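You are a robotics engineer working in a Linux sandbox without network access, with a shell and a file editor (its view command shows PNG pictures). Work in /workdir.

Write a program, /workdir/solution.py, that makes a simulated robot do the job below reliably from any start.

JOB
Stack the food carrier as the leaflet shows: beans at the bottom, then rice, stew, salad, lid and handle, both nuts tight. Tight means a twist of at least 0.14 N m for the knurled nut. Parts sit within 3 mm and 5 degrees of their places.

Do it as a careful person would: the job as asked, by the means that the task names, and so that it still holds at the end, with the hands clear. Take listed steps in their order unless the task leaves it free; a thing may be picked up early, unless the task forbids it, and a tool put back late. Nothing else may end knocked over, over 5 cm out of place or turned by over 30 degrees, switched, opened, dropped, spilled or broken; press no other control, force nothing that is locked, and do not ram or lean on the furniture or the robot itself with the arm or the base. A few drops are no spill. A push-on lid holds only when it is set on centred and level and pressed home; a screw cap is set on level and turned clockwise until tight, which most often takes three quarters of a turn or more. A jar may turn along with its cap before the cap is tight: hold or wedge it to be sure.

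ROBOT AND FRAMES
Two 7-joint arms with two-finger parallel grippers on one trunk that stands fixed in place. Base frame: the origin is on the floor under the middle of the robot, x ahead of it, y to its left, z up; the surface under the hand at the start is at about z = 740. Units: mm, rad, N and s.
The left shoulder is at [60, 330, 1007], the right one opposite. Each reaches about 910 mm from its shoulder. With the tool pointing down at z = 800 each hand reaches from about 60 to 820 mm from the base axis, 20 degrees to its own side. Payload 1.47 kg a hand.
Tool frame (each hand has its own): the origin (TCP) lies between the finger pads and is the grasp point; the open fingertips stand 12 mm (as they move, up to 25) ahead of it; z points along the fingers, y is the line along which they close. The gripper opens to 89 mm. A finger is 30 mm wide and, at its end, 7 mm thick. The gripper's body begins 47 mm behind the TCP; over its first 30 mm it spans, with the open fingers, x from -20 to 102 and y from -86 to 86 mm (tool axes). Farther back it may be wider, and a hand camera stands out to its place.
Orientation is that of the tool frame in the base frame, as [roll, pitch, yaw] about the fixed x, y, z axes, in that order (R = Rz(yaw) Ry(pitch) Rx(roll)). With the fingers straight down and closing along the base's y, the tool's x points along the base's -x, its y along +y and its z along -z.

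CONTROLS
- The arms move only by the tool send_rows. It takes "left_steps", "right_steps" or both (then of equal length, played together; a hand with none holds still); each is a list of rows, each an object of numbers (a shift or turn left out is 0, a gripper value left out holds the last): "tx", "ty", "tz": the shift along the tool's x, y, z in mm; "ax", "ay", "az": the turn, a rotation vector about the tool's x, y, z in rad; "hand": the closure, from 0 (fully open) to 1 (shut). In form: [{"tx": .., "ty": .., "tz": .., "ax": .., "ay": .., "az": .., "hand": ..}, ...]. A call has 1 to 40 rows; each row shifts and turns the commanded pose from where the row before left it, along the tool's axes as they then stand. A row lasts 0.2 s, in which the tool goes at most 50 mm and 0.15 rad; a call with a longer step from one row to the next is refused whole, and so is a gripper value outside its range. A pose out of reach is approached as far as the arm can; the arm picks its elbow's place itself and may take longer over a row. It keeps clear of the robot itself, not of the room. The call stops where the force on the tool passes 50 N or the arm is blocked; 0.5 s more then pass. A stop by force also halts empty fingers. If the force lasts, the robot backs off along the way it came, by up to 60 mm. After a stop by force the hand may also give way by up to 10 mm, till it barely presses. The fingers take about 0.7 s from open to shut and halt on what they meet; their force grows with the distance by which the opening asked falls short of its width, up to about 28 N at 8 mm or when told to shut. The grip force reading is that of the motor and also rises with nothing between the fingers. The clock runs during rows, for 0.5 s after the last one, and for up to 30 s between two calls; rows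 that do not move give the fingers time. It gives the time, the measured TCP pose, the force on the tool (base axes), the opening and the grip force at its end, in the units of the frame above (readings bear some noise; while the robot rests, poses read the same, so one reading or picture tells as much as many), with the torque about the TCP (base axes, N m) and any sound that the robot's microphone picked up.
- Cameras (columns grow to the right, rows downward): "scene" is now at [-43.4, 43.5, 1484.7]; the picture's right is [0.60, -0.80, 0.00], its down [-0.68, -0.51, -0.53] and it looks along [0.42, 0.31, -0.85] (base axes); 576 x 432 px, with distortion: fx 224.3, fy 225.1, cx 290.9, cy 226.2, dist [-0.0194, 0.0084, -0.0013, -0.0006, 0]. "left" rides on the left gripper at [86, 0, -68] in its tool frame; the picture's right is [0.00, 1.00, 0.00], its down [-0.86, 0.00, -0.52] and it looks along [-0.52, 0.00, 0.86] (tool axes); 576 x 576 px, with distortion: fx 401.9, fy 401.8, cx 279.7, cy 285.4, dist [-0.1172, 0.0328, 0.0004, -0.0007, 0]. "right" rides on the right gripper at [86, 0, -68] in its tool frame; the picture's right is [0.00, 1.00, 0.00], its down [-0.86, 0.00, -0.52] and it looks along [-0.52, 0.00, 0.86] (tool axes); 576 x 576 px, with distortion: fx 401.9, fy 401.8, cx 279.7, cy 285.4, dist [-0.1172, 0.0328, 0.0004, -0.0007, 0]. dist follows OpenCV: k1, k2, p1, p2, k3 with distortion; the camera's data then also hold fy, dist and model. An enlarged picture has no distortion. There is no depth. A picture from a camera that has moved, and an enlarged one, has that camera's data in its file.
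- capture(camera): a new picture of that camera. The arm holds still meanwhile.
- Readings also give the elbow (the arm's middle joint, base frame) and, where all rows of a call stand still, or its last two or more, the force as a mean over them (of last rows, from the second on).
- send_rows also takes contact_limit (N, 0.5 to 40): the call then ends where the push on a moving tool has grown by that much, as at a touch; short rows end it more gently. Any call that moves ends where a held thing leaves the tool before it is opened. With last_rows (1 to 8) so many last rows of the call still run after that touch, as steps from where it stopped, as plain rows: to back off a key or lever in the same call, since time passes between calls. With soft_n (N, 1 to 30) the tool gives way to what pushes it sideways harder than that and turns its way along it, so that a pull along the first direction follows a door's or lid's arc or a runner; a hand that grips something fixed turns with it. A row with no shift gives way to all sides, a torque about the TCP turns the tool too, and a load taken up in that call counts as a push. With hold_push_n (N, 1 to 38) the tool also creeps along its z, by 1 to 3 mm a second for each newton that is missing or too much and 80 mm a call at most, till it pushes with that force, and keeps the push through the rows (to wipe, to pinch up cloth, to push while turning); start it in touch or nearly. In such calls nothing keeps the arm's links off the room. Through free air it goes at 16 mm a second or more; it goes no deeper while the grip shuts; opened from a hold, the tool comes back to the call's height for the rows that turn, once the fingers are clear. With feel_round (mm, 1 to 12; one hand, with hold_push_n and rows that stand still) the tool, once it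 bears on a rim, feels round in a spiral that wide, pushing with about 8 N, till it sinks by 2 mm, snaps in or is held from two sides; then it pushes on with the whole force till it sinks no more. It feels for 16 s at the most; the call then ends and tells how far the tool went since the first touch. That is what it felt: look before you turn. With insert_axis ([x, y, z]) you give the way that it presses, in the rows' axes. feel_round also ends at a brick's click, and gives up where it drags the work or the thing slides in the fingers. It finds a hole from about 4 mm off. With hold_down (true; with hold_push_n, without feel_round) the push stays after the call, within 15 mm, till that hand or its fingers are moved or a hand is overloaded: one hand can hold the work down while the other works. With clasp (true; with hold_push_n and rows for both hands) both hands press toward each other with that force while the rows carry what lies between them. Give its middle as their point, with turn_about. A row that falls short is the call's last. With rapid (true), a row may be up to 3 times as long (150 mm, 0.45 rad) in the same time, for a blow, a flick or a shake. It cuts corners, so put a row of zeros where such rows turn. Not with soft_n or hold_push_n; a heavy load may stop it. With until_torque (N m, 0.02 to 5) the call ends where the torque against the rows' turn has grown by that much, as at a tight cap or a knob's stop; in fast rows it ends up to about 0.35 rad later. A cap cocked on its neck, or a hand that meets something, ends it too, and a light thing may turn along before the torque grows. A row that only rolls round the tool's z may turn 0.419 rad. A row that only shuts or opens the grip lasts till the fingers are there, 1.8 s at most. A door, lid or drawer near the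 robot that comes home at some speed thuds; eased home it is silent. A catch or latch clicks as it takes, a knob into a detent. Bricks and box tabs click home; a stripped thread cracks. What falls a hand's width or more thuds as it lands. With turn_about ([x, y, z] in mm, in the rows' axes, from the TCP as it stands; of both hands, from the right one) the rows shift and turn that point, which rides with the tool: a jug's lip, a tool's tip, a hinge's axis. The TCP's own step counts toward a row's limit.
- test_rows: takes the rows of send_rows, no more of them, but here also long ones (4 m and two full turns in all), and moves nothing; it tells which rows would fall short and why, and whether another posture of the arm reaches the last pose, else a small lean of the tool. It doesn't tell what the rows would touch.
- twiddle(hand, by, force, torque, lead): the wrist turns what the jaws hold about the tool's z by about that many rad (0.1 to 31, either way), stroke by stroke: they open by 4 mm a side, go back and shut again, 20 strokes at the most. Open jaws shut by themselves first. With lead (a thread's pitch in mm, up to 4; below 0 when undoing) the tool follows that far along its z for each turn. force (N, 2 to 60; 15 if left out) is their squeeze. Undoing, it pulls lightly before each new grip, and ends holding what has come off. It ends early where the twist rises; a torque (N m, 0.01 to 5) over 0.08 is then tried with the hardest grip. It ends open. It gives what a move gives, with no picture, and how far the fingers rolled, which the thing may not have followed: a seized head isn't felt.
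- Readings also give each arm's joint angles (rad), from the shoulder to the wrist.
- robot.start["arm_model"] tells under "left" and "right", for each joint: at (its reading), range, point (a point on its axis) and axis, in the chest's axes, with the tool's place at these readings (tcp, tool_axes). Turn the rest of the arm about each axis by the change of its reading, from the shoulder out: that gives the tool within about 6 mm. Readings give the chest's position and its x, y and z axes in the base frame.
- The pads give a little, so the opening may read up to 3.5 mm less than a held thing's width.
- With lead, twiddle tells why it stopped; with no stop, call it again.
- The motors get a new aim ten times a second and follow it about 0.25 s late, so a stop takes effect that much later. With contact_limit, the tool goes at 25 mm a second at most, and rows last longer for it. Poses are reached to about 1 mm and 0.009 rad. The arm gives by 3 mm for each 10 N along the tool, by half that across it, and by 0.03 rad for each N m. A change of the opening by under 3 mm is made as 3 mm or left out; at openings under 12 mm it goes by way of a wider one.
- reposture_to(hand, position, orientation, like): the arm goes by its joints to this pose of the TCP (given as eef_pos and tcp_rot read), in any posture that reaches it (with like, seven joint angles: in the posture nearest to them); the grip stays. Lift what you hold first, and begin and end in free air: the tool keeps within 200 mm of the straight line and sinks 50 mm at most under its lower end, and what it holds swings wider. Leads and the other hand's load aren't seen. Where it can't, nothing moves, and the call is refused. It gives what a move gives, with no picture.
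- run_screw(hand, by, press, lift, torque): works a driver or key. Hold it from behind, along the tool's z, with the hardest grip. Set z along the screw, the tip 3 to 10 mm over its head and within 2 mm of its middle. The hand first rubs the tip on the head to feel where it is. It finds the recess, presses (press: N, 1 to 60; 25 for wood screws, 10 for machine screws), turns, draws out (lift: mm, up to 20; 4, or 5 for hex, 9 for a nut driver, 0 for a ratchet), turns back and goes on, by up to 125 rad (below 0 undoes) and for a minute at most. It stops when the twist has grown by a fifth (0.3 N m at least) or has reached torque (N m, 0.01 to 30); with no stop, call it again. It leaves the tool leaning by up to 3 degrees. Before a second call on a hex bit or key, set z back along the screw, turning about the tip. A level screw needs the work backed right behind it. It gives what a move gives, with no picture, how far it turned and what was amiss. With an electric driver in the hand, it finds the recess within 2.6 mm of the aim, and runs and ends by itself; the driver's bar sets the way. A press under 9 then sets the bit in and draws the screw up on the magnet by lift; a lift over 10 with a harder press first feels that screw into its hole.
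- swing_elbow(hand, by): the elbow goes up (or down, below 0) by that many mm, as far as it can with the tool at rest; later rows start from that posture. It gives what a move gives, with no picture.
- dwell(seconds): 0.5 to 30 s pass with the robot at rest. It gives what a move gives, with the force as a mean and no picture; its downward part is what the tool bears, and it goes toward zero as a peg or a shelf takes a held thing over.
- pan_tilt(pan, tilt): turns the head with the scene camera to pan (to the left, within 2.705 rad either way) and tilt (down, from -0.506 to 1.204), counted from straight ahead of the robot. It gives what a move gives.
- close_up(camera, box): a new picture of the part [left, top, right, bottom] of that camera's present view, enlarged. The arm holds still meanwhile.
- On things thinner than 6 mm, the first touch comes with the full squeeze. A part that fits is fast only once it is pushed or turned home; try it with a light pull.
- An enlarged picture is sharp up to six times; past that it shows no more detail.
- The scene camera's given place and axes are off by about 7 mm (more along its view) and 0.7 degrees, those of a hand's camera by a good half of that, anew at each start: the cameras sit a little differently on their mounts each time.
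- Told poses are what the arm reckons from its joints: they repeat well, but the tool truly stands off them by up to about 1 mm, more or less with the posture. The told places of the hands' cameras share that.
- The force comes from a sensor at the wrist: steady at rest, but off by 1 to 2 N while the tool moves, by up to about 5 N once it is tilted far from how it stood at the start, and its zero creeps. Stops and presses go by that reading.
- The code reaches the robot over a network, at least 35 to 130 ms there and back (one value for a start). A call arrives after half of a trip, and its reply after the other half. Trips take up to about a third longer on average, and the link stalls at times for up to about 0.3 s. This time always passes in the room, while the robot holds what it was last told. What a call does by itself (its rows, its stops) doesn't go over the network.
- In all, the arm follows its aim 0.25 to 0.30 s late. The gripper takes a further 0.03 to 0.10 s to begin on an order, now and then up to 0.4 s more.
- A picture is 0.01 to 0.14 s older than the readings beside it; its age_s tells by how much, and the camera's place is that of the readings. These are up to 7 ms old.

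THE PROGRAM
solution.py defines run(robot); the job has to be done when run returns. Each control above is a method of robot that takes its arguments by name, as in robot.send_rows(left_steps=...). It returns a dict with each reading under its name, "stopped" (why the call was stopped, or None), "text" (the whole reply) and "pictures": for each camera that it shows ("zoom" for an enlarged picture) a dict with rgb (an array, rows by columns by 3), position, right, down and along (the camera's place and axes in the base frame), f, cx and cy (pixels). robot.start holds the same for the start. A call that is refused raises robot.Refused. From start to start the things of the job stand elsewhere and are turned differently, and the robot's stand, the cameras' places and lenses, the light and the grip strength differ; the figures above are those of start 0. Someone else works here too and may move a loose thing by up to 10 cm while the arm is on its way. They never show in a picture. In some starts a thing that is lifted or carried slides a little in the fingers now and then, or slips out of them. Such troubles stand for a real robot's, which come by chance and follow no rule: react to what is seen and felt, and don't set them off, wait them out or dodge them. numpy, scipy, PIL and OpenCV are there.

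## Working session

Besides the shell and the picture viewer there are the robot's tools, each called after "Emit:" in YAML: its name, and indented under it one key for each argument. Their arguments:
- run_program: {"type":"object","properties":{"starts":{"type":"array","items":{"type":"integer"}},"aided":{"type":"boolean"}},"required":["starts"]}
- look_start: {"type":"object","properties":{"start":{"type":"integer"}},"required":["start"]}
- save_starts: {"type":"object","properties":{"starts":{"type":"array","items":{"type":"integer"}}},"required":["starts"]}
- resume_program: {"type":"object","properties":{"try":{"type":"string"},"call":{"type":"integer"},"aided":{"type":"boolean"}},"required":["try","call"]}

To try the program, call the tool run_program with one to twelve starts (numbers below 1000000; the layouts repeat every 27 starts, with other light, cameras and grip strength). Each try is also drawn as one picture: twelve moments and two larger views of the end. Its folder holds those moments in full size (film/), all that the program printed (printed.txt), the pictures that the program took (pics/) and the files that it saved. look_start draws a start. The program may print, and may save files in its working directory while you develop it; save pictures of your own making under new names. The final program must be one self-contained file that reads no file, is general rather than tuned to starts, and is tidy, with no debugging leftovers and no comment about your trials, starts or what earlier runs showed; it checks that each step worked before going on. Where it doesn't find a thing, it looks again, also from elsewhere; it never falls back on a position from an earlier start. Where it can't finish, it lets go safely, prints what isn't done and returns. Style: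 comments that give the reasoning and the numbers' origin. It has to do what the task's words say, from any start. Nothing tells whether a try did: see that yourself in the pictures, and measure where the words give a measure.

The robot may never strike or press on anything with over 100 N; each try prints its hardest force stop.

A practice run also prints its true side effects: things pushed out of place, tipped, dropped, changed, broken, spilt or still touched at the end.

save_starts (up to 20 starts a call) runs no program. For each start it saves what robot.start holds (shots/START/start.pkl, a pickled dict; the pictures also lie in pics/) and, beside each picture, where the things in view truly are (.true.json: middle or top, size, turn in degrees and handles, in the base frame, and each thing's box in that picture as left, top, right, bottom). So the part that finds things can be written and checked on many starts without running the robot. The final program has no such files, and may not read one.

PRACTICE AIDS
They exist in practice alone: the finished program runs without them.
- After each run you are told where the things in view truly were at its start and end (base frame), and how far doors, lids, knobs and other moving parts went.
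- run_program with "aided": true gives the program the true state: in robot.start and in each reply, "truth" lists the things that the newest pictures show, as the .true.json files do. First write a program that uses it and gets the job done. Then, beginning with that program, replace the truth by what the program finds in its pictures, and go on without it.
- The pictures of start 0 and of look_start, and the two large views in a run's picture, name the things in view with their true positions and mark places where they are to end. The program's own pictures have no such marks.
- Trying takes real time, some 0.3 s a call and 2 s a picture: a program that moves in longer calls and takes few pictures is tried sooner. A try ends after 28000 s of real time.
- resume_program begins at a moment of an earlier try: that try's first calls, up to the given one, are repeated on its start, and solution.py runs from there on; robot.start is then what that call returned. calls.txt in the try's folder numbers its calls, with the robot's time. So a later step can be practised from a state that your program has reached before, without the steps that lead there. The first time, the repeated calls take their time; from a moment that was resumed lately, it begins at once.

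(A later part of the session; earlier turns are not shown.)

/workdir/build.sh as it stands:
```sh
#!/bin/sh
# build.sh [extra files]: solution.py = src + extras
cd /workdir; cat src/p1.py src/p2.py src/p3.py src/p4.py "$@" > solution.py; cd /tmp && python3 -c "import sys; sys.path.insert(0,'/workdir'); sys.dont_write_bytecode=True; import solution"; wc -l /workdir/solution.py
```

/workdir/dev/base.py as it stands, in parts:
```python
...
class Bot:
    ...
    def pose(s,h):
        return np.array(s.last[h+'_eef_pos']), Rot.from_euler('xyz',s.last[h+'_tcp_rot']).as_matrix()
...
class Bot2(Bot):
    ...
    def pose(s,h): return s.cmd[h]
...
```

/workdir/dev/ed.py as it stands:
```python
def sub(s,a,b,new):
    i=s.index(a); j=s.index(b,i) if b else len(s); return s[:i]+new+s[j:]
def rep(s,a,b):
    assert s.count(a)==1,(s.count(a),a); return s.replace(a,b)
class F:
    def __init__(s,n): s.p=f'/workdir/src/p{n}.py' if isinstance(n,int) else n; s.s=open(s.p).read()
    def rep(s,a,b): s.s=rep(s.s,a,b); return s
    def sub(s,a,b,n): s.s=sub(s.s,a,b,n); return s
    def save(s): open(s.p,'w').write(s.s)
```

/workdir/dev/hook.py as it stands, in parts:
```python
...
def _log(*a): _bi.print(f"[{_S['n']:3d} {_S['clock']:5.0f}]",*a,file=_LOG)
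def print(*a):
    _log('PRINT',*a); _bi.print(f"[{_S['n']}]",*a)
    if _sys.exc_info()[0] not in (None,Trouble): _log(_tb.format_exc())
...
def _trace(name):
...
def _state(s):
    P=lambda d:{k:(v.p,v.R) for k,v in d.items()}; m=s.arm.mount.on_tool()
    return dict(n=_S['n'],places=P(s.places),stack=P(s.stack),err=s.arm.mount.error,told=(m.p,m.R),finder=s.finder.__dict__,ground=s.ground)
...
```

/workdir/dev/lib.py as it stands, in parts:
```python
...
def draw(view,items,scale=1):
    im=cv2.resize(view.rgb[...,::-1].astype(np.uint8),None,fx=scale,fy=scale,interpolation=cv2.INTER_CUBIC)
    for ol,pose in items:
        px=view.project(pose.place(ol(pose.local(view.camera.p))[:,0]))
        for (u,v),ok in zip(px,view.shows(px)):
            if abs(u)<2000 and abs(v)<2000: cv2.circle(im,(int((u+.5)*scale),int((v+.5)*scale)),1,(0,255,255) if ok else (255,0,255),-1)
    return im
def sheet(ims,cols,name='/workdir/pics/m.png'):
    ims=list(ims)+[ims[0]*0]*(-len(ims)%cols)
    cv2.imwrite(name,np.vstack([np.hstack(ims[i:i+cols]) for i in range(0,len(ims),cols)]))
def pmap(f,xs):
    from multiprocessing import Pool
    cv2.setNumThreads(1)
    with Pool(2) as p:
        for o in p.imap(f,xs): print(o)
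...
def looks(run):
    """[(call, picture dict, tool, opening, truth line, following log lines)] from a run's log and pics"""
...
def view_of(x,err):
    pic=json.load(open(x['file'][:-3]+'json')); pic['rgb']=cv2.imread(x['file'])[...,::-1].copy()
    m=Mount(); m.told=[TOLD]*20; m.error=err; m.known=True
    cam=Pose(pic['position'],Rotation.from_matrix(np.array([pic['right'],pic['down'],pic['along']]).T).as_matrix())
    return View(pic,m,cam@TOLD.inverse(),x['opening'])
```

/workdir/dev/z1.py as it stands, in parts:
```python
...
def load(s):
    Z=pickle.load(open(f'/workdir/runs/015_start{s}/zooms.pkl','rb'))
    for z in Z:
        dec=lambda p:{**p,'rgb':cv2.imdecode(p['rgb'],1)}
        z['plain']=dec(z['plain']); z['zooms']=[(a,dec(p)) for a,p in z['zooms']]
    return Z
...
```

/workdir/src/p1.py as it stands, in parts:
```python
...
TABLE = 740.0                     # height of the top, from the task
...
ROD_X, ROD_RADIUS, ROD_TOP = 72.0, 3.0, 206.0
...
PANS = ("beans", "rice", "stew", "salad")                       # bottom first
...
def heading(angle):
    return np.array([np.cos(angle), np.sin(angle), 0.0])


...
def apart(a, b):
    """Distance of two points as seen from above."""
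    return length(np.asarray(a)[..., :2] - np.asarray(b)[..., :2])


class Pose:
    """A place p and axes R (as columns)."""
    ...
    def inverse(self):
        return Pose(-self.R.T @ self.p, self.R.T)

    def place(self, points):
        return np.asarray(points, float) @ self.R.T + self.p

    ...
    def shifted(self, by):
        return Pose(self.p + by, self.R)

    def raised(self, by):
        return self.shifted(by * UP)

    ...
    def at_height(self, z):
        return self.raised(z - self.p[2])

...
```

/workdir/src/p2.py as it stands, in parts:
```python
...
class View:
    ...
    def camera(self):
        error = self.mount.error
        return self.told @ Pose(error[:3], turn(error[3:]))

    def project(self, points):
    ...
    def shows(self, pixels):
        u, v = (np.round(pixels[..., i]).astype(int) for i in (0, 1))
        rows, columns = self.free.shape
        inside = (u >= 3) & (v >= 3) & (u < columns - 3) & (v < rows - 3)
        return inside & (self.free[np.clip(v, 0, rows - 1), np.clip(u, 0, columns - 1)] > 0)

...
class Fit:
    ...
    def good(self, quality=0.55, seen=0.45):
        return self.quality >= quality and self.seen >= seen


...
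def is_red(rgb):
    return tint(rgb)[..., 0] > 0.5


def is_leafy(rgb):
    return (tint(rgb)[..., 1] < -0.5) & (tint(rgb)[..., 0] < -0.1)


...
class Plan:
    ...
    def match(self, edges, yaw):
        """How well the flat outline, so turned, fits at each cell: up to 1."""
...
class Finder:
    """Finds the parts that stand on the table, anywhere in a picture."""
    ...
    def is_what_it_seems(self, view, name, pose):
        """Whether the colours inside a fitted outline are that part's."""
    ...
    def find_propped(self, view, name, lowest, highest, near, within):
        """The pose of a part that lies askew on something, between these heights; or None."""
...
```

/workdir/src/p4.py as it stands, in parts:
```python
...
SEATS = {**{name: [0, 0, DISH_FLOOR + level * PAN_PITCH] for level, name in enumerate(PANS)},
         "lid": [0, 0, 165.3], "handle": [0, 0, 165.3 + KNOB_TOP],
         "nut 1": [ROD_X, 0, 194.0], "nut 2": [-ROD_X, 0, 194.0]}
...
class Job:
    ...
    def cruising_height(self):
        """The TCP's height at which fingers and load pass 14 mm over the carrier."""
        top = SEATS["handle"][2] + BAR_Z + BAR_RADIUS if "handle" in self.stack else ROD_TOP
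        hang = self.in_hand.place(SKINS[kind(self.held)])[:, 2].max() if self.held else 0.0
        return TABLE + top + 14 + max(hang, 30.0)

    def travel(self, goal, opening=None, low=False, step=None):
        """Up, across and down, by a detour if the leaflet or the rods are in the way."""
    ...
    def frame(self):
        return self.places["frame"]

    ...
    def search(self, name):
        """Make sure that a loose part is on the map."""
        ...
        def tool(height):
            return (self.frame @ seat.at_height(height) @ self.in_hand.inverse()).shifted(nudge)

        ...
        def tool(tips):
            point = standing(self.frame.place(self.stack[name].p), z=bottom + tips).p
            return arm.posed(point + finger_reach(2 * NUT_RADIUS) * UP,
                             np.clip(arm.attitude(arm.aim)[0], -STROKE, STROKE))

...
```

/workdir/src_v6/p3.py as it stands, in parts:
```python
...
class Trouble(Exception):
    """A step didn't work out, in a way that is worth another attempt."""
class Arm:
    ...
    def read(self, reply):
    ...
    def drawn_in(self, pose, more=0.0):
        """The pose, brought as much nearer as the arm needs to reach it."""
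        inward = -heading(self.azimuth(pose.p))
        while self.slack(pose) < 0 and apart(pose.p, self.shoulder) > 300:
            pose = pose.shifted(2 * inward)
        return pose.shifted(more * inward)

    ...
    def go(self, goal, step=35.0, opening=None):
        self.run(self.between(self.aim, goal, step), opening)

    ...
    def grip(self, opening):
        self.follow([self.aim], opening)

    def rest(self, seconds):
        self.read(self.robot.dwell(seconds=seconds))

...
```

View /tmp/m.png

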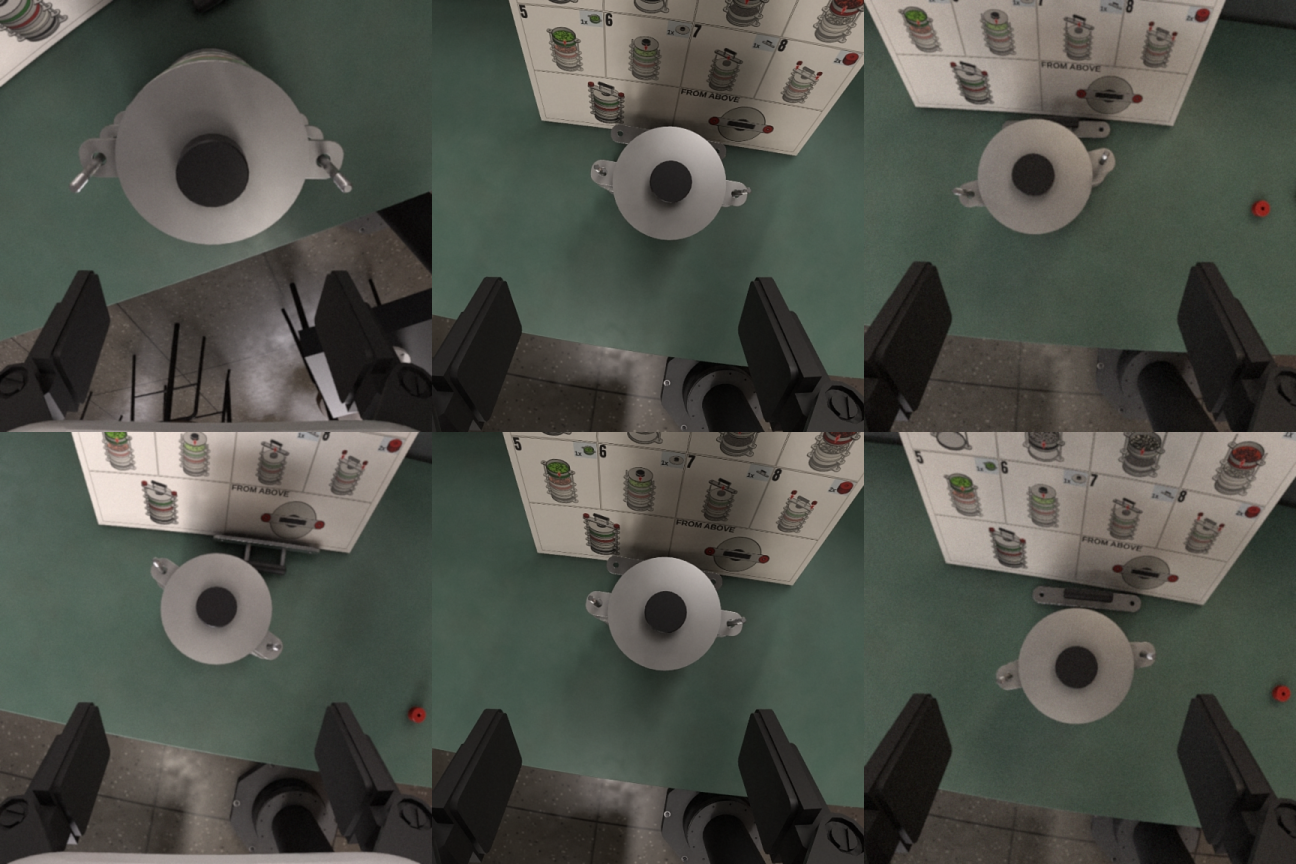

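```bash
cd /workdir; cat > /tmp/ed3.py <<'EOF'
import sys; sys.path.insert(0,'/workdir/dev'); sys.dont_write_bytecode=True
from ed import F
F(2).rep('''        return black_middle and not is_red(light).any()
''','''        return black_middle and not is_red(light).any() and is_leafy(light).mean() < 0.3
''').rep('''            if result.good(best.quality) and self.is_what_it_seems(view, name, pose):
''','''            if result.good(best.quality) and lowest - 5 < pose.p[2] < highest + 5 \\
                    and self.is_what_it_seems(view, name, pose):
''').save()
EOF
python3 /tmp/ed3.py; cd dev; cat > t15.py <<'EOF'
from lib import *
def one(run):
    L,err=looks(run); st=pickle.load(open(f'/workdir/runs/{run}/state_beans.pkl','rb'))
    f=Finder.__new__(Finder); f.__dict__.update(st['finder']); fr=Pose(*st['places']['frame'])
    log=open(f'/workdir/runs/{run}/log.txt').read().split('\n'); part={}; cur=None; held=False
    for l in log:
        m=re.match(r'\[ *(\d+) ',l)
        if not m: continue
        a=re.search(r'>> assemble (\w+)',l)
        if a: cur=a[1]
        if '>> carry' in l: held=True
        if '>> let_go' in l or '>> assemble' in l: held=False
        if '>> lower' in l: cur=None
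        if 'DROP' in l: held=True; drop=cur
        part[int(m[1])]=(cur,held)
    o=[];n=0
    for x in L:
        name,held=part.get(x['call']-1,(None,0))
        if name in(None,'nut') or held: continue
        v=view_of(x,err)
        if apart(v.camera.p,fr.p)>0.5*(v.camera.p[2]-900) or not v.shows(v.project(fr.place([0,0,150]))): continue
        if name=='handle' and n>9: continue
        n+=1
        p=f.find_propped(v,name,TABLE+SEATS[name][2]-12,TABLE+ROD_TOP,fr.p,ROD_X)
        if p:
            tr=[re.search(name+r'\([^)]*\)',l) for l in x['lines'] if 'truth' in l]
            o.append(f"{x['call']}:{name}{p.p.round()}t{np.degrees(p.tilt):.0f} {tr[0][0] if tr and tr[0] else ''}")
    return f"{run} n={n} "+' | '.join(o)
pmap(one,[os.path.basename(r) for r in sorted(glob.glob('/workdir/runs/03[58]_start*'))])
EOF
time timeout 570 python3 -B t15.py
```

```text
035_start297 n=1 
035_start298 n=4 
035_start299 n=3 
035_start300 n=2 
035_start301 n=1 
035_start302 n=3 
035_start303 n=2 
035_start304 n=2 
035_start305 n=3 
035_start306 n=1 
035_start320 n=1 
035_start321 n=4 
038_start453 n=10 171:lid[522. 526. 912.]t16 lid(524,528,892,y34,t16)
038_start500 n=5 173:lid[686. 315. 909.]t7 lid(685,316,898,y-156,t7) | 175:lid[686. 315. 909.]t7 lid(685,316,898,y-156,t7) | 177:lid[686. 315. 909.]t7 lid(685,316,898,y-156,t7)
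038_start501 n=9 164:lid[627. 440. 912.]t1 lid(627,440,911,y0,t0) | 166:lid[628. 440. 911.]t1 lid(627,440,911,y0,t0) | 168:lid[627. 440. 911.]t1 lid(627,440,911,y0,t0)
038_start502 n=7 196:lid[638. 385. 912.]t1 lid(637,384,911,y42,t0)
038_start503 n=10 175:lid[477. 468. 912.]t1 lid(476,468,911,y-153,t0) | 177:lid[477. 469. 912.]t0 lid(476,468,911,y-153,t0) | 179:lid[477. 469. 911.]t0 lid(476,468,911,y-153,t0)
038_start504 n=10 174:lid[709. 420. 916.]t26 lid(708,415,879,y147,t26)
038_start505 n=6 182:lid[687. 324. 908.]t6 lid(688,326,898,y12,t7) | 193:lid[688. 324. 908.]t7 lid(688,326,897,y10,t8)
038_start506 n=10 185:lid[642. 418. 909.]t5 lid(642,418,899,y-10,t7)
038_start507 n=5 182:lid[513. 528. 911.]t23 lid(518,531,884,y32,t26)
038_start508 n=8 171:lid[664. 343. 912.]t1 lid(665,343,911,y127,t0) | 173:lid[665. 343. 911.]t0 lid(665,343,911,y127,t0) | 175:lid[665. 343. 911.]t1 lid(665,343,911,y127,t0)
038_start509 n=9 209:lid[702. 419. 919.]t30 lid(701,412,881,y-14,t31)
038_start510 n=5 171:lid[697. 411. 916.]t25 lid(697,408,881,y129,t26) | 173:lid[697. 412. 916.]t25 lid(697,408,881,y129,t26) | 175:lid[697. 411. 916.]t25 lid(697,408,881,y129,t26)
real	4m23.930s
user	8m23.836s
sys	0m5.946s
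```

```bash
cd /workdir; cat > dev/e16.py <<'EOF'

# ---- experiment: one pan is dropped once over the carrier; the try ends after that pan
_sr=Job.sight_rod; _D={}
def _sight_rod(s,seat):
    name=s.held
    if 'which' not in _D:
        _D['rng']=np.random.default_rng(int(abs(s.frame.p[0]*1000))); _D['which']=PANS[_D['rng'].integers(4)]
    if name==_D['which'] and 'done' not in _D:
        _D['done']=1; rng=_D['rng']
        off=rng.uniform(8,50)*heading(rng.uniform(0,2*np.pi)); tool=s.frame@seat@s.in_hand.inverse()
        s.travel(s.arm.drawn_in(tool.shifted(off).at_height(s.cruising_height())))
        _log('DROP',name,s.frame.R.T@off); _pk.dump(_state(s),open(f'state_drop.pkl','wb'))
        s.arm.grip(s.width+14); s.arm.rest(1.0); s.arm.go(s.arm.drawn_in(s.arm.aim.raised(30))); s.arm.grip(0.0)
        raise Trouble('dropped on purpose')
    return _sr(s,seat)
Job.sight_rod=_sight_rod
_asm=Job.assemble
def _assemble(s,name):
    if 'done' in _D and name!=_D['which']: return
    _D['n']=_D.get('n',0)+('done' in _D)
    if _D['n']>4: raise Trouble('x')
    return _asm(s,name)
Job.assemble=_assemble
for _n in('lies_on_top',): _trace(_n)
EOF
./build.sh dev/hook.py dev/e16.py
```

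```text
2141 /workdir/solution.py
```

Emit:
run_program:
  starts: [511,512,513,514,515,516,517,518]
  aided: true

```text
start 511: the program ran to its end; ended at 257 s after 150 calls; force stops 0; side effects: none; picture: runs/039_start511/film.png
truly, at the start (base frame, mm): carrier frame middle [669.0, 315.0, 843.0], turned -8.0 degrees; black bean pan middle [541.0, 35.0, 763.0], turned -84.0 degrees; white rice pan middle [729.0, 544.0, 763.0], turned -89.0 degrees; red stew pan middle [588.0, 574.0, 763.0], turned 87.0 degrees; green salad pan middle [702.0, 129.0, 763.0], turned 91.0 degrees; carrier lid middle [751.0, 796.0, 751.0], turned 23.0 degrees; carrying handle middle [496.0, 303.0, 764.0], turned -91.0 degrees; knurled nut middle [650.0, -35.0, 748.0], turned -127.0 degrees; knurled nut middle [764.0, -21.0, 748.0], turned 143.0 degrees
truly, at the end (base frame, mm): carrier frame middle [668.0, 315.0, 843.0], turned -7.0 degrees; black bean pan middle [647.0, 327.0, 801.0], turned -47.0 degrees; white rice pan middle [729.0, 544.0, 763.0], turned -89.0 degrees; red stew pan middle [588.0, 574.0, 763.0], turned 87.0 degrees; green salad pan middle [702.0, 129.0, 763.0], turned 91.0 degrees; carrying handle middle [496.0, 303.0, 764.0], turned -91.0 degrees; knurled nut middle [650.0, -35.0, 748.0], turned -127.0 degrees; knurled nut middle [764.0, -21.0, 748.0], turned 143.0 degrees
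[37] beans: dropped on purpose
[65] beans: it is nowhere to be seen
[93] beans: it is nowhere to be seen
[121] beans: it is nowhere to be seen
[149] beans: it is nowhere to be seen
[149] beans: x
[149] beans: x
[149] beans: x
[149] beans: x
[149] beans: x
[150] Not done: beans, rice, stew, salad, lid, handle, nut 1, nut 2

start 512: the program ran to its end; ended at 319 s after 179 calls; force stops 0; side effects: none; picture: runs/039_start512/film.png
truly, at the start (base frame, mm): carrier frame middle [486.0, 554.0, 843.0], turned -95.0 degrees; black bean pan middle [421.0, 323.0, 763.0], turned -13.0 degrees; white rice pan middle [528.0, 748.0, 763.0], turned -92.0 degrees; red stew pan middle [371.0, 765.0, 763.0], turned -89.0 degrees; green salad pan middle [662.0, 238.0, 763.0], turned 76.0 degrees; carrier lid middle [441.0, 996.0, 751.0], turned 133.0 degrees; carrying handle middle [354.0, 502.0, 764.0], turned -103.0 degrees; knurled nut middle [458.0, 203.0, 748.0], turned 56.0 degrees; knurled nut middle [593.0, 88.0, 748.0], turned -105.0 degrees
truly, at the end (base frame, mm): carrier frame middle [486.0, 554.0, 843.0], turned -95.0 degrees; black bean pan middle [486.0, 553.0, 768.0], turned 85.0 degrees; white rice pan middle [478.0, 570.0, 824.0], turned -68.0 degrees; red stew pan middle [371.0, 765.0, 763.0], turned -89.0 degrees; green salad pan middle [662.0, 238.0, 763.0], turned 76.0 degrees; carrier lid middle [441.0, 996.0, 751.0], turned 133.0 degrees; carrying handle middle [354.0, 502.0, 764.0], turned -103.0 degrees; knurled nut middle [458.0, 203.0, 748.0], turned 56.0 degrees; knurled nut middle [593.0, 88.0, 748.0], turned -105.0 degrees
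[64] rice: dropped on purpose
[92] rice: it is nowhere to be seen
[120] rice: it is nowhere to be seen
[148] rice: it is nowhere to be seen
[178] rice: it is nowhere to be seen
[178] rice: x
[178] rice: x
[178] rice: x
[178] rice: x
[178] rice: x
[179] Not done: rice, stew, salad, lid, handle, nut 1, nut 2

start 513: the program ran to its end; ended at 283 s after 177 calls; force stops 0; side effects: none; picture: runs/039_start513/film.png
truly, at the start (base frame, mm): carrier frame middle [669.0, 446.0, 843.0], turned -78.0 degrees; black bean pan middle [467.0, 199.0, 763.0], turned 95.0 degrees; white rice pan middle [668.0, 672.0, 763.0], turned -77.0 degrees; red stew pan middle [485.0, 685.0, 763.0], turned -89.0 degrees; green salad pan middle [657.0, 195.0, 763.0], turned -102.0 degrees; carrier lid middle [518.0, 860.0, 751.0], turned 179.0 degrees; carrying handle middle [520.0, 471.0, 764.0], turned 98.0 degrees; knurled nut middle [566.0, 64.0, 748.0], turned -106.0 degrees; knurled nut middle [640.0, 27.0, 748.0], turned -41.0 degrees
truly, at the end (base frame, mm): carrier frame middle [672.0, 447.0, 843.0], turned -75.0 degrees; black bean pan middle [673.0, 448.0, 769.0], turned 105.0 degrees; white rice pan middle [630.0, 351.0, 787.0], turned -104.0 degrees; red stew pan middle [485.0, 685.0, 763.0], turned -89.0 degrees; green salad pan middle [657.0, 195.0, 763.0], turned -102.0 degrees; carrier lid middle [518.0, 860.0, 751.0], turned 179.0 degrees; carrying handle middle [520.0, 471.0, 764.0], turned 98.0 degrees; knurled nut middle [566.0, 64.0, 748.0], turned -106.0 degrees; knurled nut middle [640.0, 27.0, 748.0], turned -41.0 degrees
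[64] rice: dropped on purpose
[92] rice: it is nowhere to be seen
[120] rice: it is nowhere to be seen
[148] rice: it is nowhere to be seen
[176] rice: it is nowhere to be seen
[176] rice: x
[176] rice: x
[176] rice: x
[176] rice: x
[176] rice: x
[177] Not done: rice, stew, salad, lid, handle, nut 1, nut 2

start 514: the program ran to its end; ended at 212 s after 125 calls; force stops 0; side effects: none; picture: runs/039_start514/film.png
truly, at the start (base frame, mm): carrier frame middle [589.0, 483.0, 843.0], turned -84.0 degrees; black bean pan middle [451.0, 183.0, 763.0], turned -79.0 degrees; white rice pan middle [614.0, 708.0, 763.0], turned -92.0 degrees; red stew pan middle [430.0, 711.0, 763.0], turned 123.0 degrees; green salad pan middle [634.0, 28.0, 763.0], turned 85.0 degrees; carrier lid middle [618.0, 933.0, 751.0], turned 154.0 degrees; carrying handle middle [459.0, 466.0, 764.0], turned -108.0 degrees; knurled nut middle [562.0, 344.0, 748.0], turned 22.0 degrees; knurled nut middle [630.0, 208.0, 748.0], turned 104.0 degrees
truly, at the end (base frame, mm): carrier frame middle [589.0, 483.0, 843.0], turned -84.0 degrees; black bean pan middle [589.0, 482.0, 768.0], turned -84.0 degrees; white rice pan middle [591.0, 483.0, 808.0], turned -84.0 degrees; red stew pan middle [590.0, 483.0, 848.0], turned 96.0 degrees; green salad pan middle [634.0, 28.0, 763.0], turned 85.0 degrees; carrier lid middle [618.0, 933.0, 751.0], turned 154.0 degrees; carrying handle middle [459.0, 466.0, 764.0], turned -108.0 degrees; knurled nut middle [562.0, 344.0, 748.0], turned 22.0 degrees; knurled nut middle [630.0, 208.0, 748.0], turned 104.0 degrees
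[95] stew: dropped on purpose
[125] The carrier is stacked and both nuts are tight.

start 515: the program ran to its end; ended at 305 s after 179 calls; force stops 0; side effects: none; picture: runs/039_start515/film.png
truly, at the start (base frame, mm): carrier frame middle [539.0, 533.0, 843.0], turned 17.0 degrees; black bean pan middle [425.0, 303.0, 763.0], turned -92.0 degrees; white rice pan middle [561.0, 736.0, 763.0], turned -101.0 degrees; red stew pan middle [385.0, 728.0, 763.0], turned -96.0 degrees; green salad pan middle [575.0, 314.0, 763.0], turned -89.0 degrees; carrier lid middle [563.0, 971.0, 751.0], turned -49.0 degrees; carrying handle middle [362.0, 513.0, 764.0], turned 99.0 degrees; knurled nut middle [375.0, 178.0, 748.0], turned -27.0 degrees; knurled nut middle [583.0, 84.0, 748.0], turned 111.0 degrees
truly, at the end (base frame, mm): carrier frame middle [539.0, 532.0, 843.0], turned 16.0 degrees; black bean pan middle [538.0, 534.0, 768.0], turned 16.0 degrees; white rice pan middle [536.0, 541.0, 826.0], turned -164.0 degrees; red stew pan middle [385.0, 728.0, 763.0], turned -96.0 degrees; green salad pan middle [575.0, 314.0, 763.0], turned -89.0 degrees; carrier lid middle [563.0, 971.0, 751.0], turned -49.0 degrees; carrying handle middle [362.0, 513.0, 764.0], turned 99.0 degrees; knurled nut middle [375.0, 178.0, 748.0], turned -27.0 degrees; knurled nut middle [583.0, 84.0, 748.0], turned 111.0 degrees
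[66] rice: dropped on purpose
[94] rice: it is nowhere to be seen
[122] rice: it is nowhere to be seen
[150] rice: it is nowhere to be seen
[178] rice: it is nowhere to be seen
[178] rice: x
[178] rice: x
[178] rice: x
[178] rice: x
[178] rice: x
[179] Not done: rice, stew, salad, lid, handle, nut 1, nut 2

start 516: the program ran to its end; ended at 243 s after 150 calls; force stops 0; side effects: none; picture: runs/039_start516/film.png
truly, at the start (base frame, mm): carrier frame middle [660.0, 397.0, 843.0], turned -83.0 degrees; black bean pan middle [543.0, 154.0, 763.0], turned -173.0 degrees; white rice pan middle [711.0, 623.0, 763.0], turned -87.0 degrees; red stew pan middle [533.0, 642.0, 763.0], turned -87.0 degrees; green salad pan middle [716.0, 173.0, 763.0], turned 96.0 degrees; carrier lid middle [646.0, 839.0, 751.0], turned 40.0 degrees; carrying handle middle [518.0, 335.0, 764.0], turned 62.0 degrees; knurled nut middle [552.0, 17.0, 748.0], turned -107.0 degrees; knurled nut middle [777.0, 5.0, 748.0], turned -112.0 degrees
truly, at the end (base frame, mm): carrier frame middle [662.0, 390.0, 843.0], turned -79.0 degrees; black bean pan middle [614.0, 345.0, 770.0], turned 78.0 degrees; white rice pan middle [711.0, 623.0, 763.0], turned -87.0 degrees; red stew pan middle [533.0, 642.0, 763.0], turned -87.0 degrees; green salad pan middle [716.0, 173.0, 763.0], turned 96.0 degrees; carrier lid middle [646.0, 839.0, 751.0], turned 40.0 degrees; carrying handle middle [518.0, 335.0, 764.0], turned 62.0 degrees; knurled nut middle [552.0, 17.0, 748.0], turned -107.0 degrees; knurled nut middle [777.0, 5.0, 748.0], turned -112.0 degrees
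[37] beans: dropped on purpose
[65] beans: it is nowhere to be seen
[93] beans: it is nowhere to be seen
[121] beans: it is nowhere to be seen
[149] beans: it is nowhere to be seen
[149] beans: x
[149] beans: x
[149] beans: x
[149] beans: x
[149] beans: x
[150] Not done: beans, rice, stew, salad, lid, handle, nut 1, nut 2

start 517: the program ran to its end; ended at 314 s after 206 calls; force stops 0; side effects: none; picture: runs/039_start517/film.png
truly, at the start (base frame, mm): carrier frame middle [636.0, 413.0, 843.0], turned -99.0 degrees; black bean pan middle [476.0, 188.0, 763.0], turned -85.0 degrees; white rice pan middle [668.0, 658.0, 763.0], turned -87.0 degrees; red stew pan middle [520.0, 675.0, 763.0], turned 86.0 degrees; green salad pan middle [673.0, 205.0, 763.0], turned -100.0 degrees; carrier lid middle [650.0, 873.0, 751.0], turned 25.0 degrees; carrying handle middle [483.0, 402.0, 764.0], turned 49.0 degrees; knurled nut middle [676.0, 63.0, 748.0], turned 18.0 degrees; knurled nut middle [813.0, 8.0, 748.0], turned -130.0 degrees
truly, at the end (base frame, mm): carrier frame middle [636.0, 413.0, 843.0], turned -99.0 degrees; black bean pan middle [637.0, 412.0, 768.0], turned -99.0 degrees; white rice pan middle [638.0, 412.0, 808.0], turned -99.0 degrees; red stew pan middle [639.0, 418.0, 871.0], turned 81.0 degrees; green salad pan middle [673.0, 205.0, 763.0], turned -100.0 degrees; carrier lid middle [650.0, 873.0, 751.0], turned 25.0 degrees; carrying handle middle [483.0, 402.0, 764.0], turned 49.0 degrees; knurled nut middle [676.0, 63.0, 748.0], turned 18.0 degrees; knurled nut middle [813.0, 8.0, 748.0], turned -130.0 degrees
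[93] stew: dropped on purpose
[121] stew: it is nowhere to be seen
[149] stew: it is nowhere to be seen
[177] stew: it is nowhere to be seen
[205] stew: it is nowhere to be seen
[205] stew: x
[205] stew: x
[205] stew: x
[205] stew: x
[205] stew: x
[206] Not done: stew, salad, lid, handle, nut 1, nut 2

start 518: the program ran to its end; ended at 237 s after 154 calls; force stops 0; side effects: none; picture: runs/039_start518/film.png
truly, at the start (base frame, mm): carrier frame middle [700.0, 376.0, 843.0], turned -79.0 degrees; black bean pan middle [543.0, 82.0, 763.0], turned 166.0 degrees; white rice pan middle [723.0, 580.0, 763.0], turned -81.0 degrees; red stew pan middle [538.0, 639.0, 763.0], turned -50.0 degrees; green salad pan middle [714.0, 169.0, 763.0], turned -88.0 degrees; carrier lid middle [771.0, 788.0, 751.0], turned 2.0 degrees; carrying handle middle [530.0, 325.0, 764.0], turned -114.0 degrees; knurled nut middle [681.0, -26.0, 748.0], turned 105.0 degrees; knurled nut middle [743.0, -77.0, 748.0], turned -142.0 degrees
truly, at the end (base frame, mm): carrier frame middle [700.0, 376.0, 843.0], turned -79.0 degrees; black bean pan middle [700.0, 375.0, 768.0], turned -79.0 degrees; white rice pan middle [701.0, 375.0, 808.0], turned -79.0 degrees; red stew pan middle [699.0, 376.0, 848.0], turned -79.0 degrees; green salad pan middle [701.0, 376.0, 888.0], turned -79.0 degrees; carrying handle middle [530.0, 325.0, 764.0], turned -114.0 degrees; knurled nut middle [681.0, -26.0, 748.0], turned 105.0 degrees; knurled nut middle [743.0, -77.0, 748.0], turned -142.0 degrees
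[122] salad: dropped on purpose
[154] The carrier is stacked and both nuts are tight.
```

```bash
cd /workdir; cd dev; cat > t16.py <<'EOF'
from lib import *
def drop(s):
    run=f'039_start{s}'; L,err=looks(run); st=pickle.load(open(f'/workdir/runs/{run}/state_drop.pkl','rb'))
    f=Finder.__new__(Finder); f.__dict__.update(st['finder']); fr=Pose(*st['places']['frame'])
    name=re.search(r'DROP (\w+)',open(f'/workdir/runs/{run}/log.txt').read())[1]
    xs=[x for x in L if x['call']>st['n']]
    tr=[re.search(name+r'\([^)]*\)',l) for x in xs for l in x['lines'] if 'truth' in l]
    return name,f,fr,xs,err,[t[0] for t in tr if t][0],st
if __name__=='__main__':
    ims=[]
    for s in range(511,519):
        name,f,fr,xs,err,tr,st=drop(s); v=view_of(xs[0],err); print(s,tr,fr.p)
        c=v.project(fr.place([0,0,80])).astype(int); im=cv2.copyMakeBorder(draw(v,[]),160,160,160,160,0)[c[1]+30:c[1]+290,c[0]+30:c[0]+290]
        ims.append(cv2.resize(im,(330,330),interpolation=cv2.INTER_CUBIC))
    sheet(ims,4,'/tmp/m.png')
EOF
python3 -B t16.py
```

```text
511 beans(647,327,724,y-47,t90) [669.07 315.28 740.  ]
512 rice(478,570,744,y-68,t42) [486.19 553.69 740.  ]
513 rice(630,351,715,y-104,t34) [669.29 445.89 740.  ]
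514 stew(612,475,803,y94,t20) [589.09 483.92 740.  ]
515 rice(536,541,774,y-164,t25) [539.19 533.18 740.  ]
516 beans(614,345,734,y78,t173) [659.56 396.74 740.  ]
517 stew(639,418,807,y81,t90) [635.83 411.55 740.  ]
518 salad(722,391,871,y-79,t0) [699.59 375.77 740.  ]
```

View /tmp/m.png

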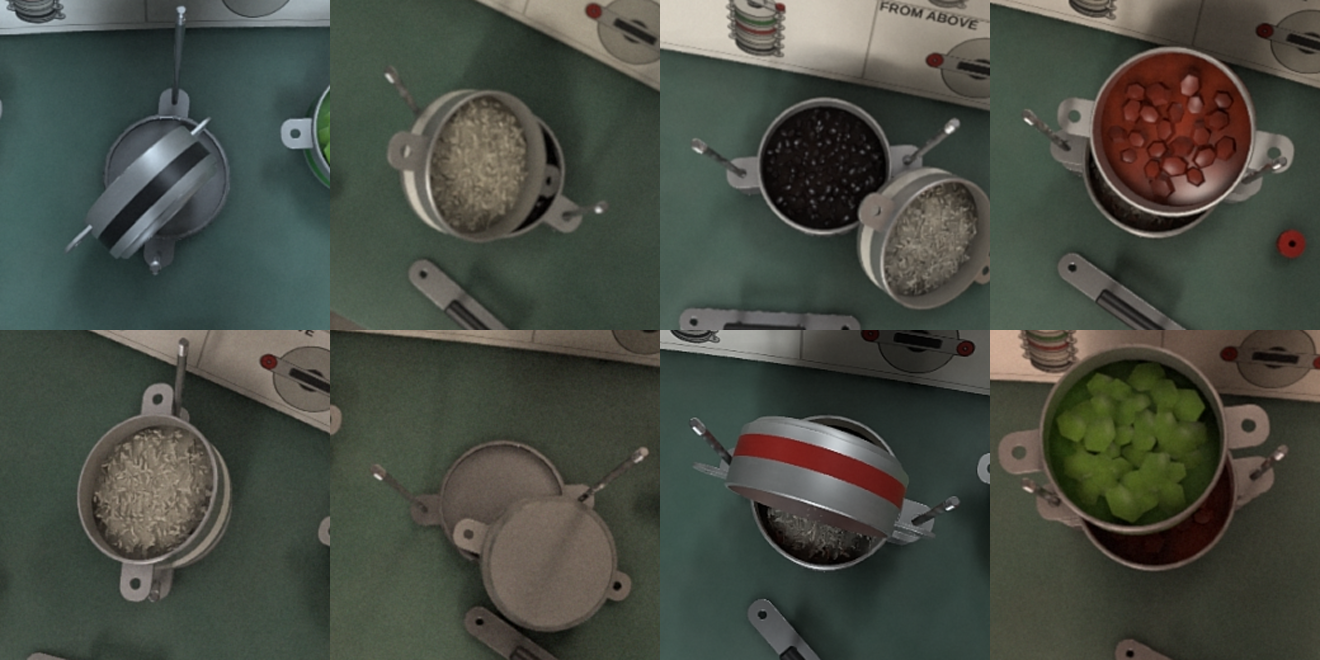

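```bash
cd /workdir; ./build.sh; cp -r src src_v7; diff sol_036.py solution.py; awk 'length>112' solution.py | wc -l; awk '{print length}' sol_036.py | sort -n | tail -1;  awk '{print length}' solution.py | sort -n | tail -1; grep -nE "truth|pickle|open\(|workdir|experiment" solution.py; python3 - <<'EOF'
import re,ast
s=open('/workdir/solution.py').read(); t=ast.parse(s)
names={n.name for n in ast.walk(t) if isinstance(n,(ast.FunctionDef,ast.ClassDef))}|{x.id for n in t.body if isinstance(n,ast.Assign) for y in n.targets for x in ast.walk(y) if isinstance(x,ast.Name)}
print([n for n in names if len(re.findall(r'\b'+n+r'\b',s))<2])
EOF
md5sum solution.py
```

```text
2044 /workdir/solution.py
29a30
> ROUND = ("lid", "nut")                                          # their turn doesn't matter
132a134,138
> def is_propped(pose):
>     """Whether a part lies on something else than the bare table."""
>     return pose.p[2] - has_fallen(pose) * ON_ITS_SIDE.p[2] > TABLE + 2.5
> 
> 
581a588,593
> def resting_spread(name, pose, shift, rise=0.0):
>     """The doubt about a part that has been seen before: only the table fixes its height and tilt."""
>     yaw = 0.0 if kind(name) in ROUND else 0.03
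>     return flat_spread(shift, yaw, 2.5, 0.04) if is_propped(pose) else flat_spread(shift, yaw, rise)
> 
> 
825c837
<         return black_middle and not is_red(light).any()
---
>         return black_middle and not is_red(light).any() and is_leafy(light).mean() < 0.3
881c893
<             spread = flat_spread(2.5, 0.0 if name in ("lid", "nut") else 0.04, rise)
---
>             spread = flat_spread(2.5, 0.0 if name in ROUND else 0.04, rise)
887a900,916
>     def find_propped(self, view, name, lowest, highest, near, within):
>         """The pose of a part that lies askew on something, between these heights; or None."""
>         # 10 mm of height change a rim's apparent radius by one cell of a plan.
>         guesses = [pose for base in np.arange(lowest, highest + 5, 10)
>                    for _, pose in self.guesses(view, {name}, base) if apart(pose.p, near) < within]
>         # An outline that is free to tilt finds edges more easily: ask more of it.
>         best = Fit(None, 0.72, 0.0)
>         for pose in guesses:
>             for share in (1.0, 1.0, 0.4):     # each fit gets about 0.2 rad nearer to a steep tilt
>                 spread = share * flat_spread(3.0, 0.0 if name in ROUND else 0.05, 5.0, 0.12)
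>                 result = fit([view], OUTLINES[name], pose, spread)
>                 pose = result.pose
>             if result.good(best.quality) and lowest - 5 < pose.p[2] < highest + 5 \
>                     and self.is_what_it_seems(view, name, pose):
>                 best = result
>         return best.pose
> 
1150d1178
< ROUND = ("lid", "nut")
1326,1327c1354
<                 spread = flat_spread(3.0, 0.03 * (kind(name) not in ROUND))
<                 result = fit([view], OUTLINES[kind(name)], pose, spread)
---
>                 result = fit([view], OUTLINES[kind(name)], pose, resting_spread(name, pose, 3.0))
1363c1390,1410
<             raise Trouble("it is nowhere to be seen")
---
>             # What has dropped may have come to lean on a neighbour or on the frame's foot.
>             if self.last_seen is None or not self.look_for_propped(name, self.last_seen, 250, 0, 30):
>                 raise Trouble("it is nowhere to be seen")
> 
>     def look_for_propped(self, name, near, within, lowest, highest):
>         """Enter a part on the map if it lies on something near a point, this high over the table."""
>         if kind(name) != "nut":
>             pose = self.finder.find_propped(next(self.lookouts(near)), name,
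>                                             TABLE + lowest, TABLE + highest, near, within)
>             if pose:
>                 self.places[name] = pose
>         return name in self.places
> 
>     def lies_on_top(self, name):
>         """Whether a part that was lost near the carrier has dropped onto it.
> 
>         It may hide a rod there, so it has to come off before the carrier is measured.
>         """
>         return (name in self.missing() and self.last_seen is not None
>                 and apart(self.last_seen, self.frame.p) < 140
>                 and self.look_for_propped(name, self.frame.p, ROD_X, SEATS[name][2] - 12, ROD_TOP))
1522,1524c1569,1573
<         floor, width = place.place([0, 0, LID_FACE + 1.2 if name == "lid" else 2.5]), GRIPS[kind(name)][0]
<         plumb = [self.arm.posed(floor + finger_reach(width) * UP, roll) for roll in (0.0, 0.8, -0.8, 1.6, -1.6)]
<         return plumb + list(self.leaning(floor, np.arange(0.15, 1.0, 0.07), width))
---
>         level = standing(place.p, place.yaw, place.p[2])
>         floor, width = level.place([0, 0, LID_FACE + 1.2 if name == "lid" else 2.5]), GRIPS[kind(name)][0]
>         tools = [self.arm.posed(floor + finger_reach(width) * UP, roll) for roll in (0.0, 0.8, -0.8, 1.6, -1.6)]
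>         tools += self.leaning(floor, np.arange(0.15, 1.0, 0.07), width)
>         return [place @ level.inverse() @ tool for tool in tools]      # the hand tilts as the part does
1528c1577,1578
<         bar = standing(place.place(BAR_Z * UP), bearing(place.R[:, 2]) + side, TABLE + 2)
---
>         middle = place.place(BAR_Z * UP)
>         bar = standing(middle, bearing(place.R[:, 2]) + side, middle[2] - BAR_RADIUS + 2)
1635,1637c1685,1686
<         spread = flat_spread(2.5, 0.03 * (kind(name) not in ROUND), 0.7)
<         view = self.look()
<         result = fit([view], OUTLINES[kind(name)], self.places.pop(name), spread)
---
>         view, place = self.look(), self.places.pop(name)
>         result = fit([view], OUTLINES[kind(name)], place, resting_spread(name, place, 2.5, 0.7))
1953c2002
<         if not self.inspect(name):
---
>         if self.lies_on_top(name) or not self.inspect(name):
0
112
112
['__matmul__']
6bca4ec47b11310be427292810957aad  solution.py
```

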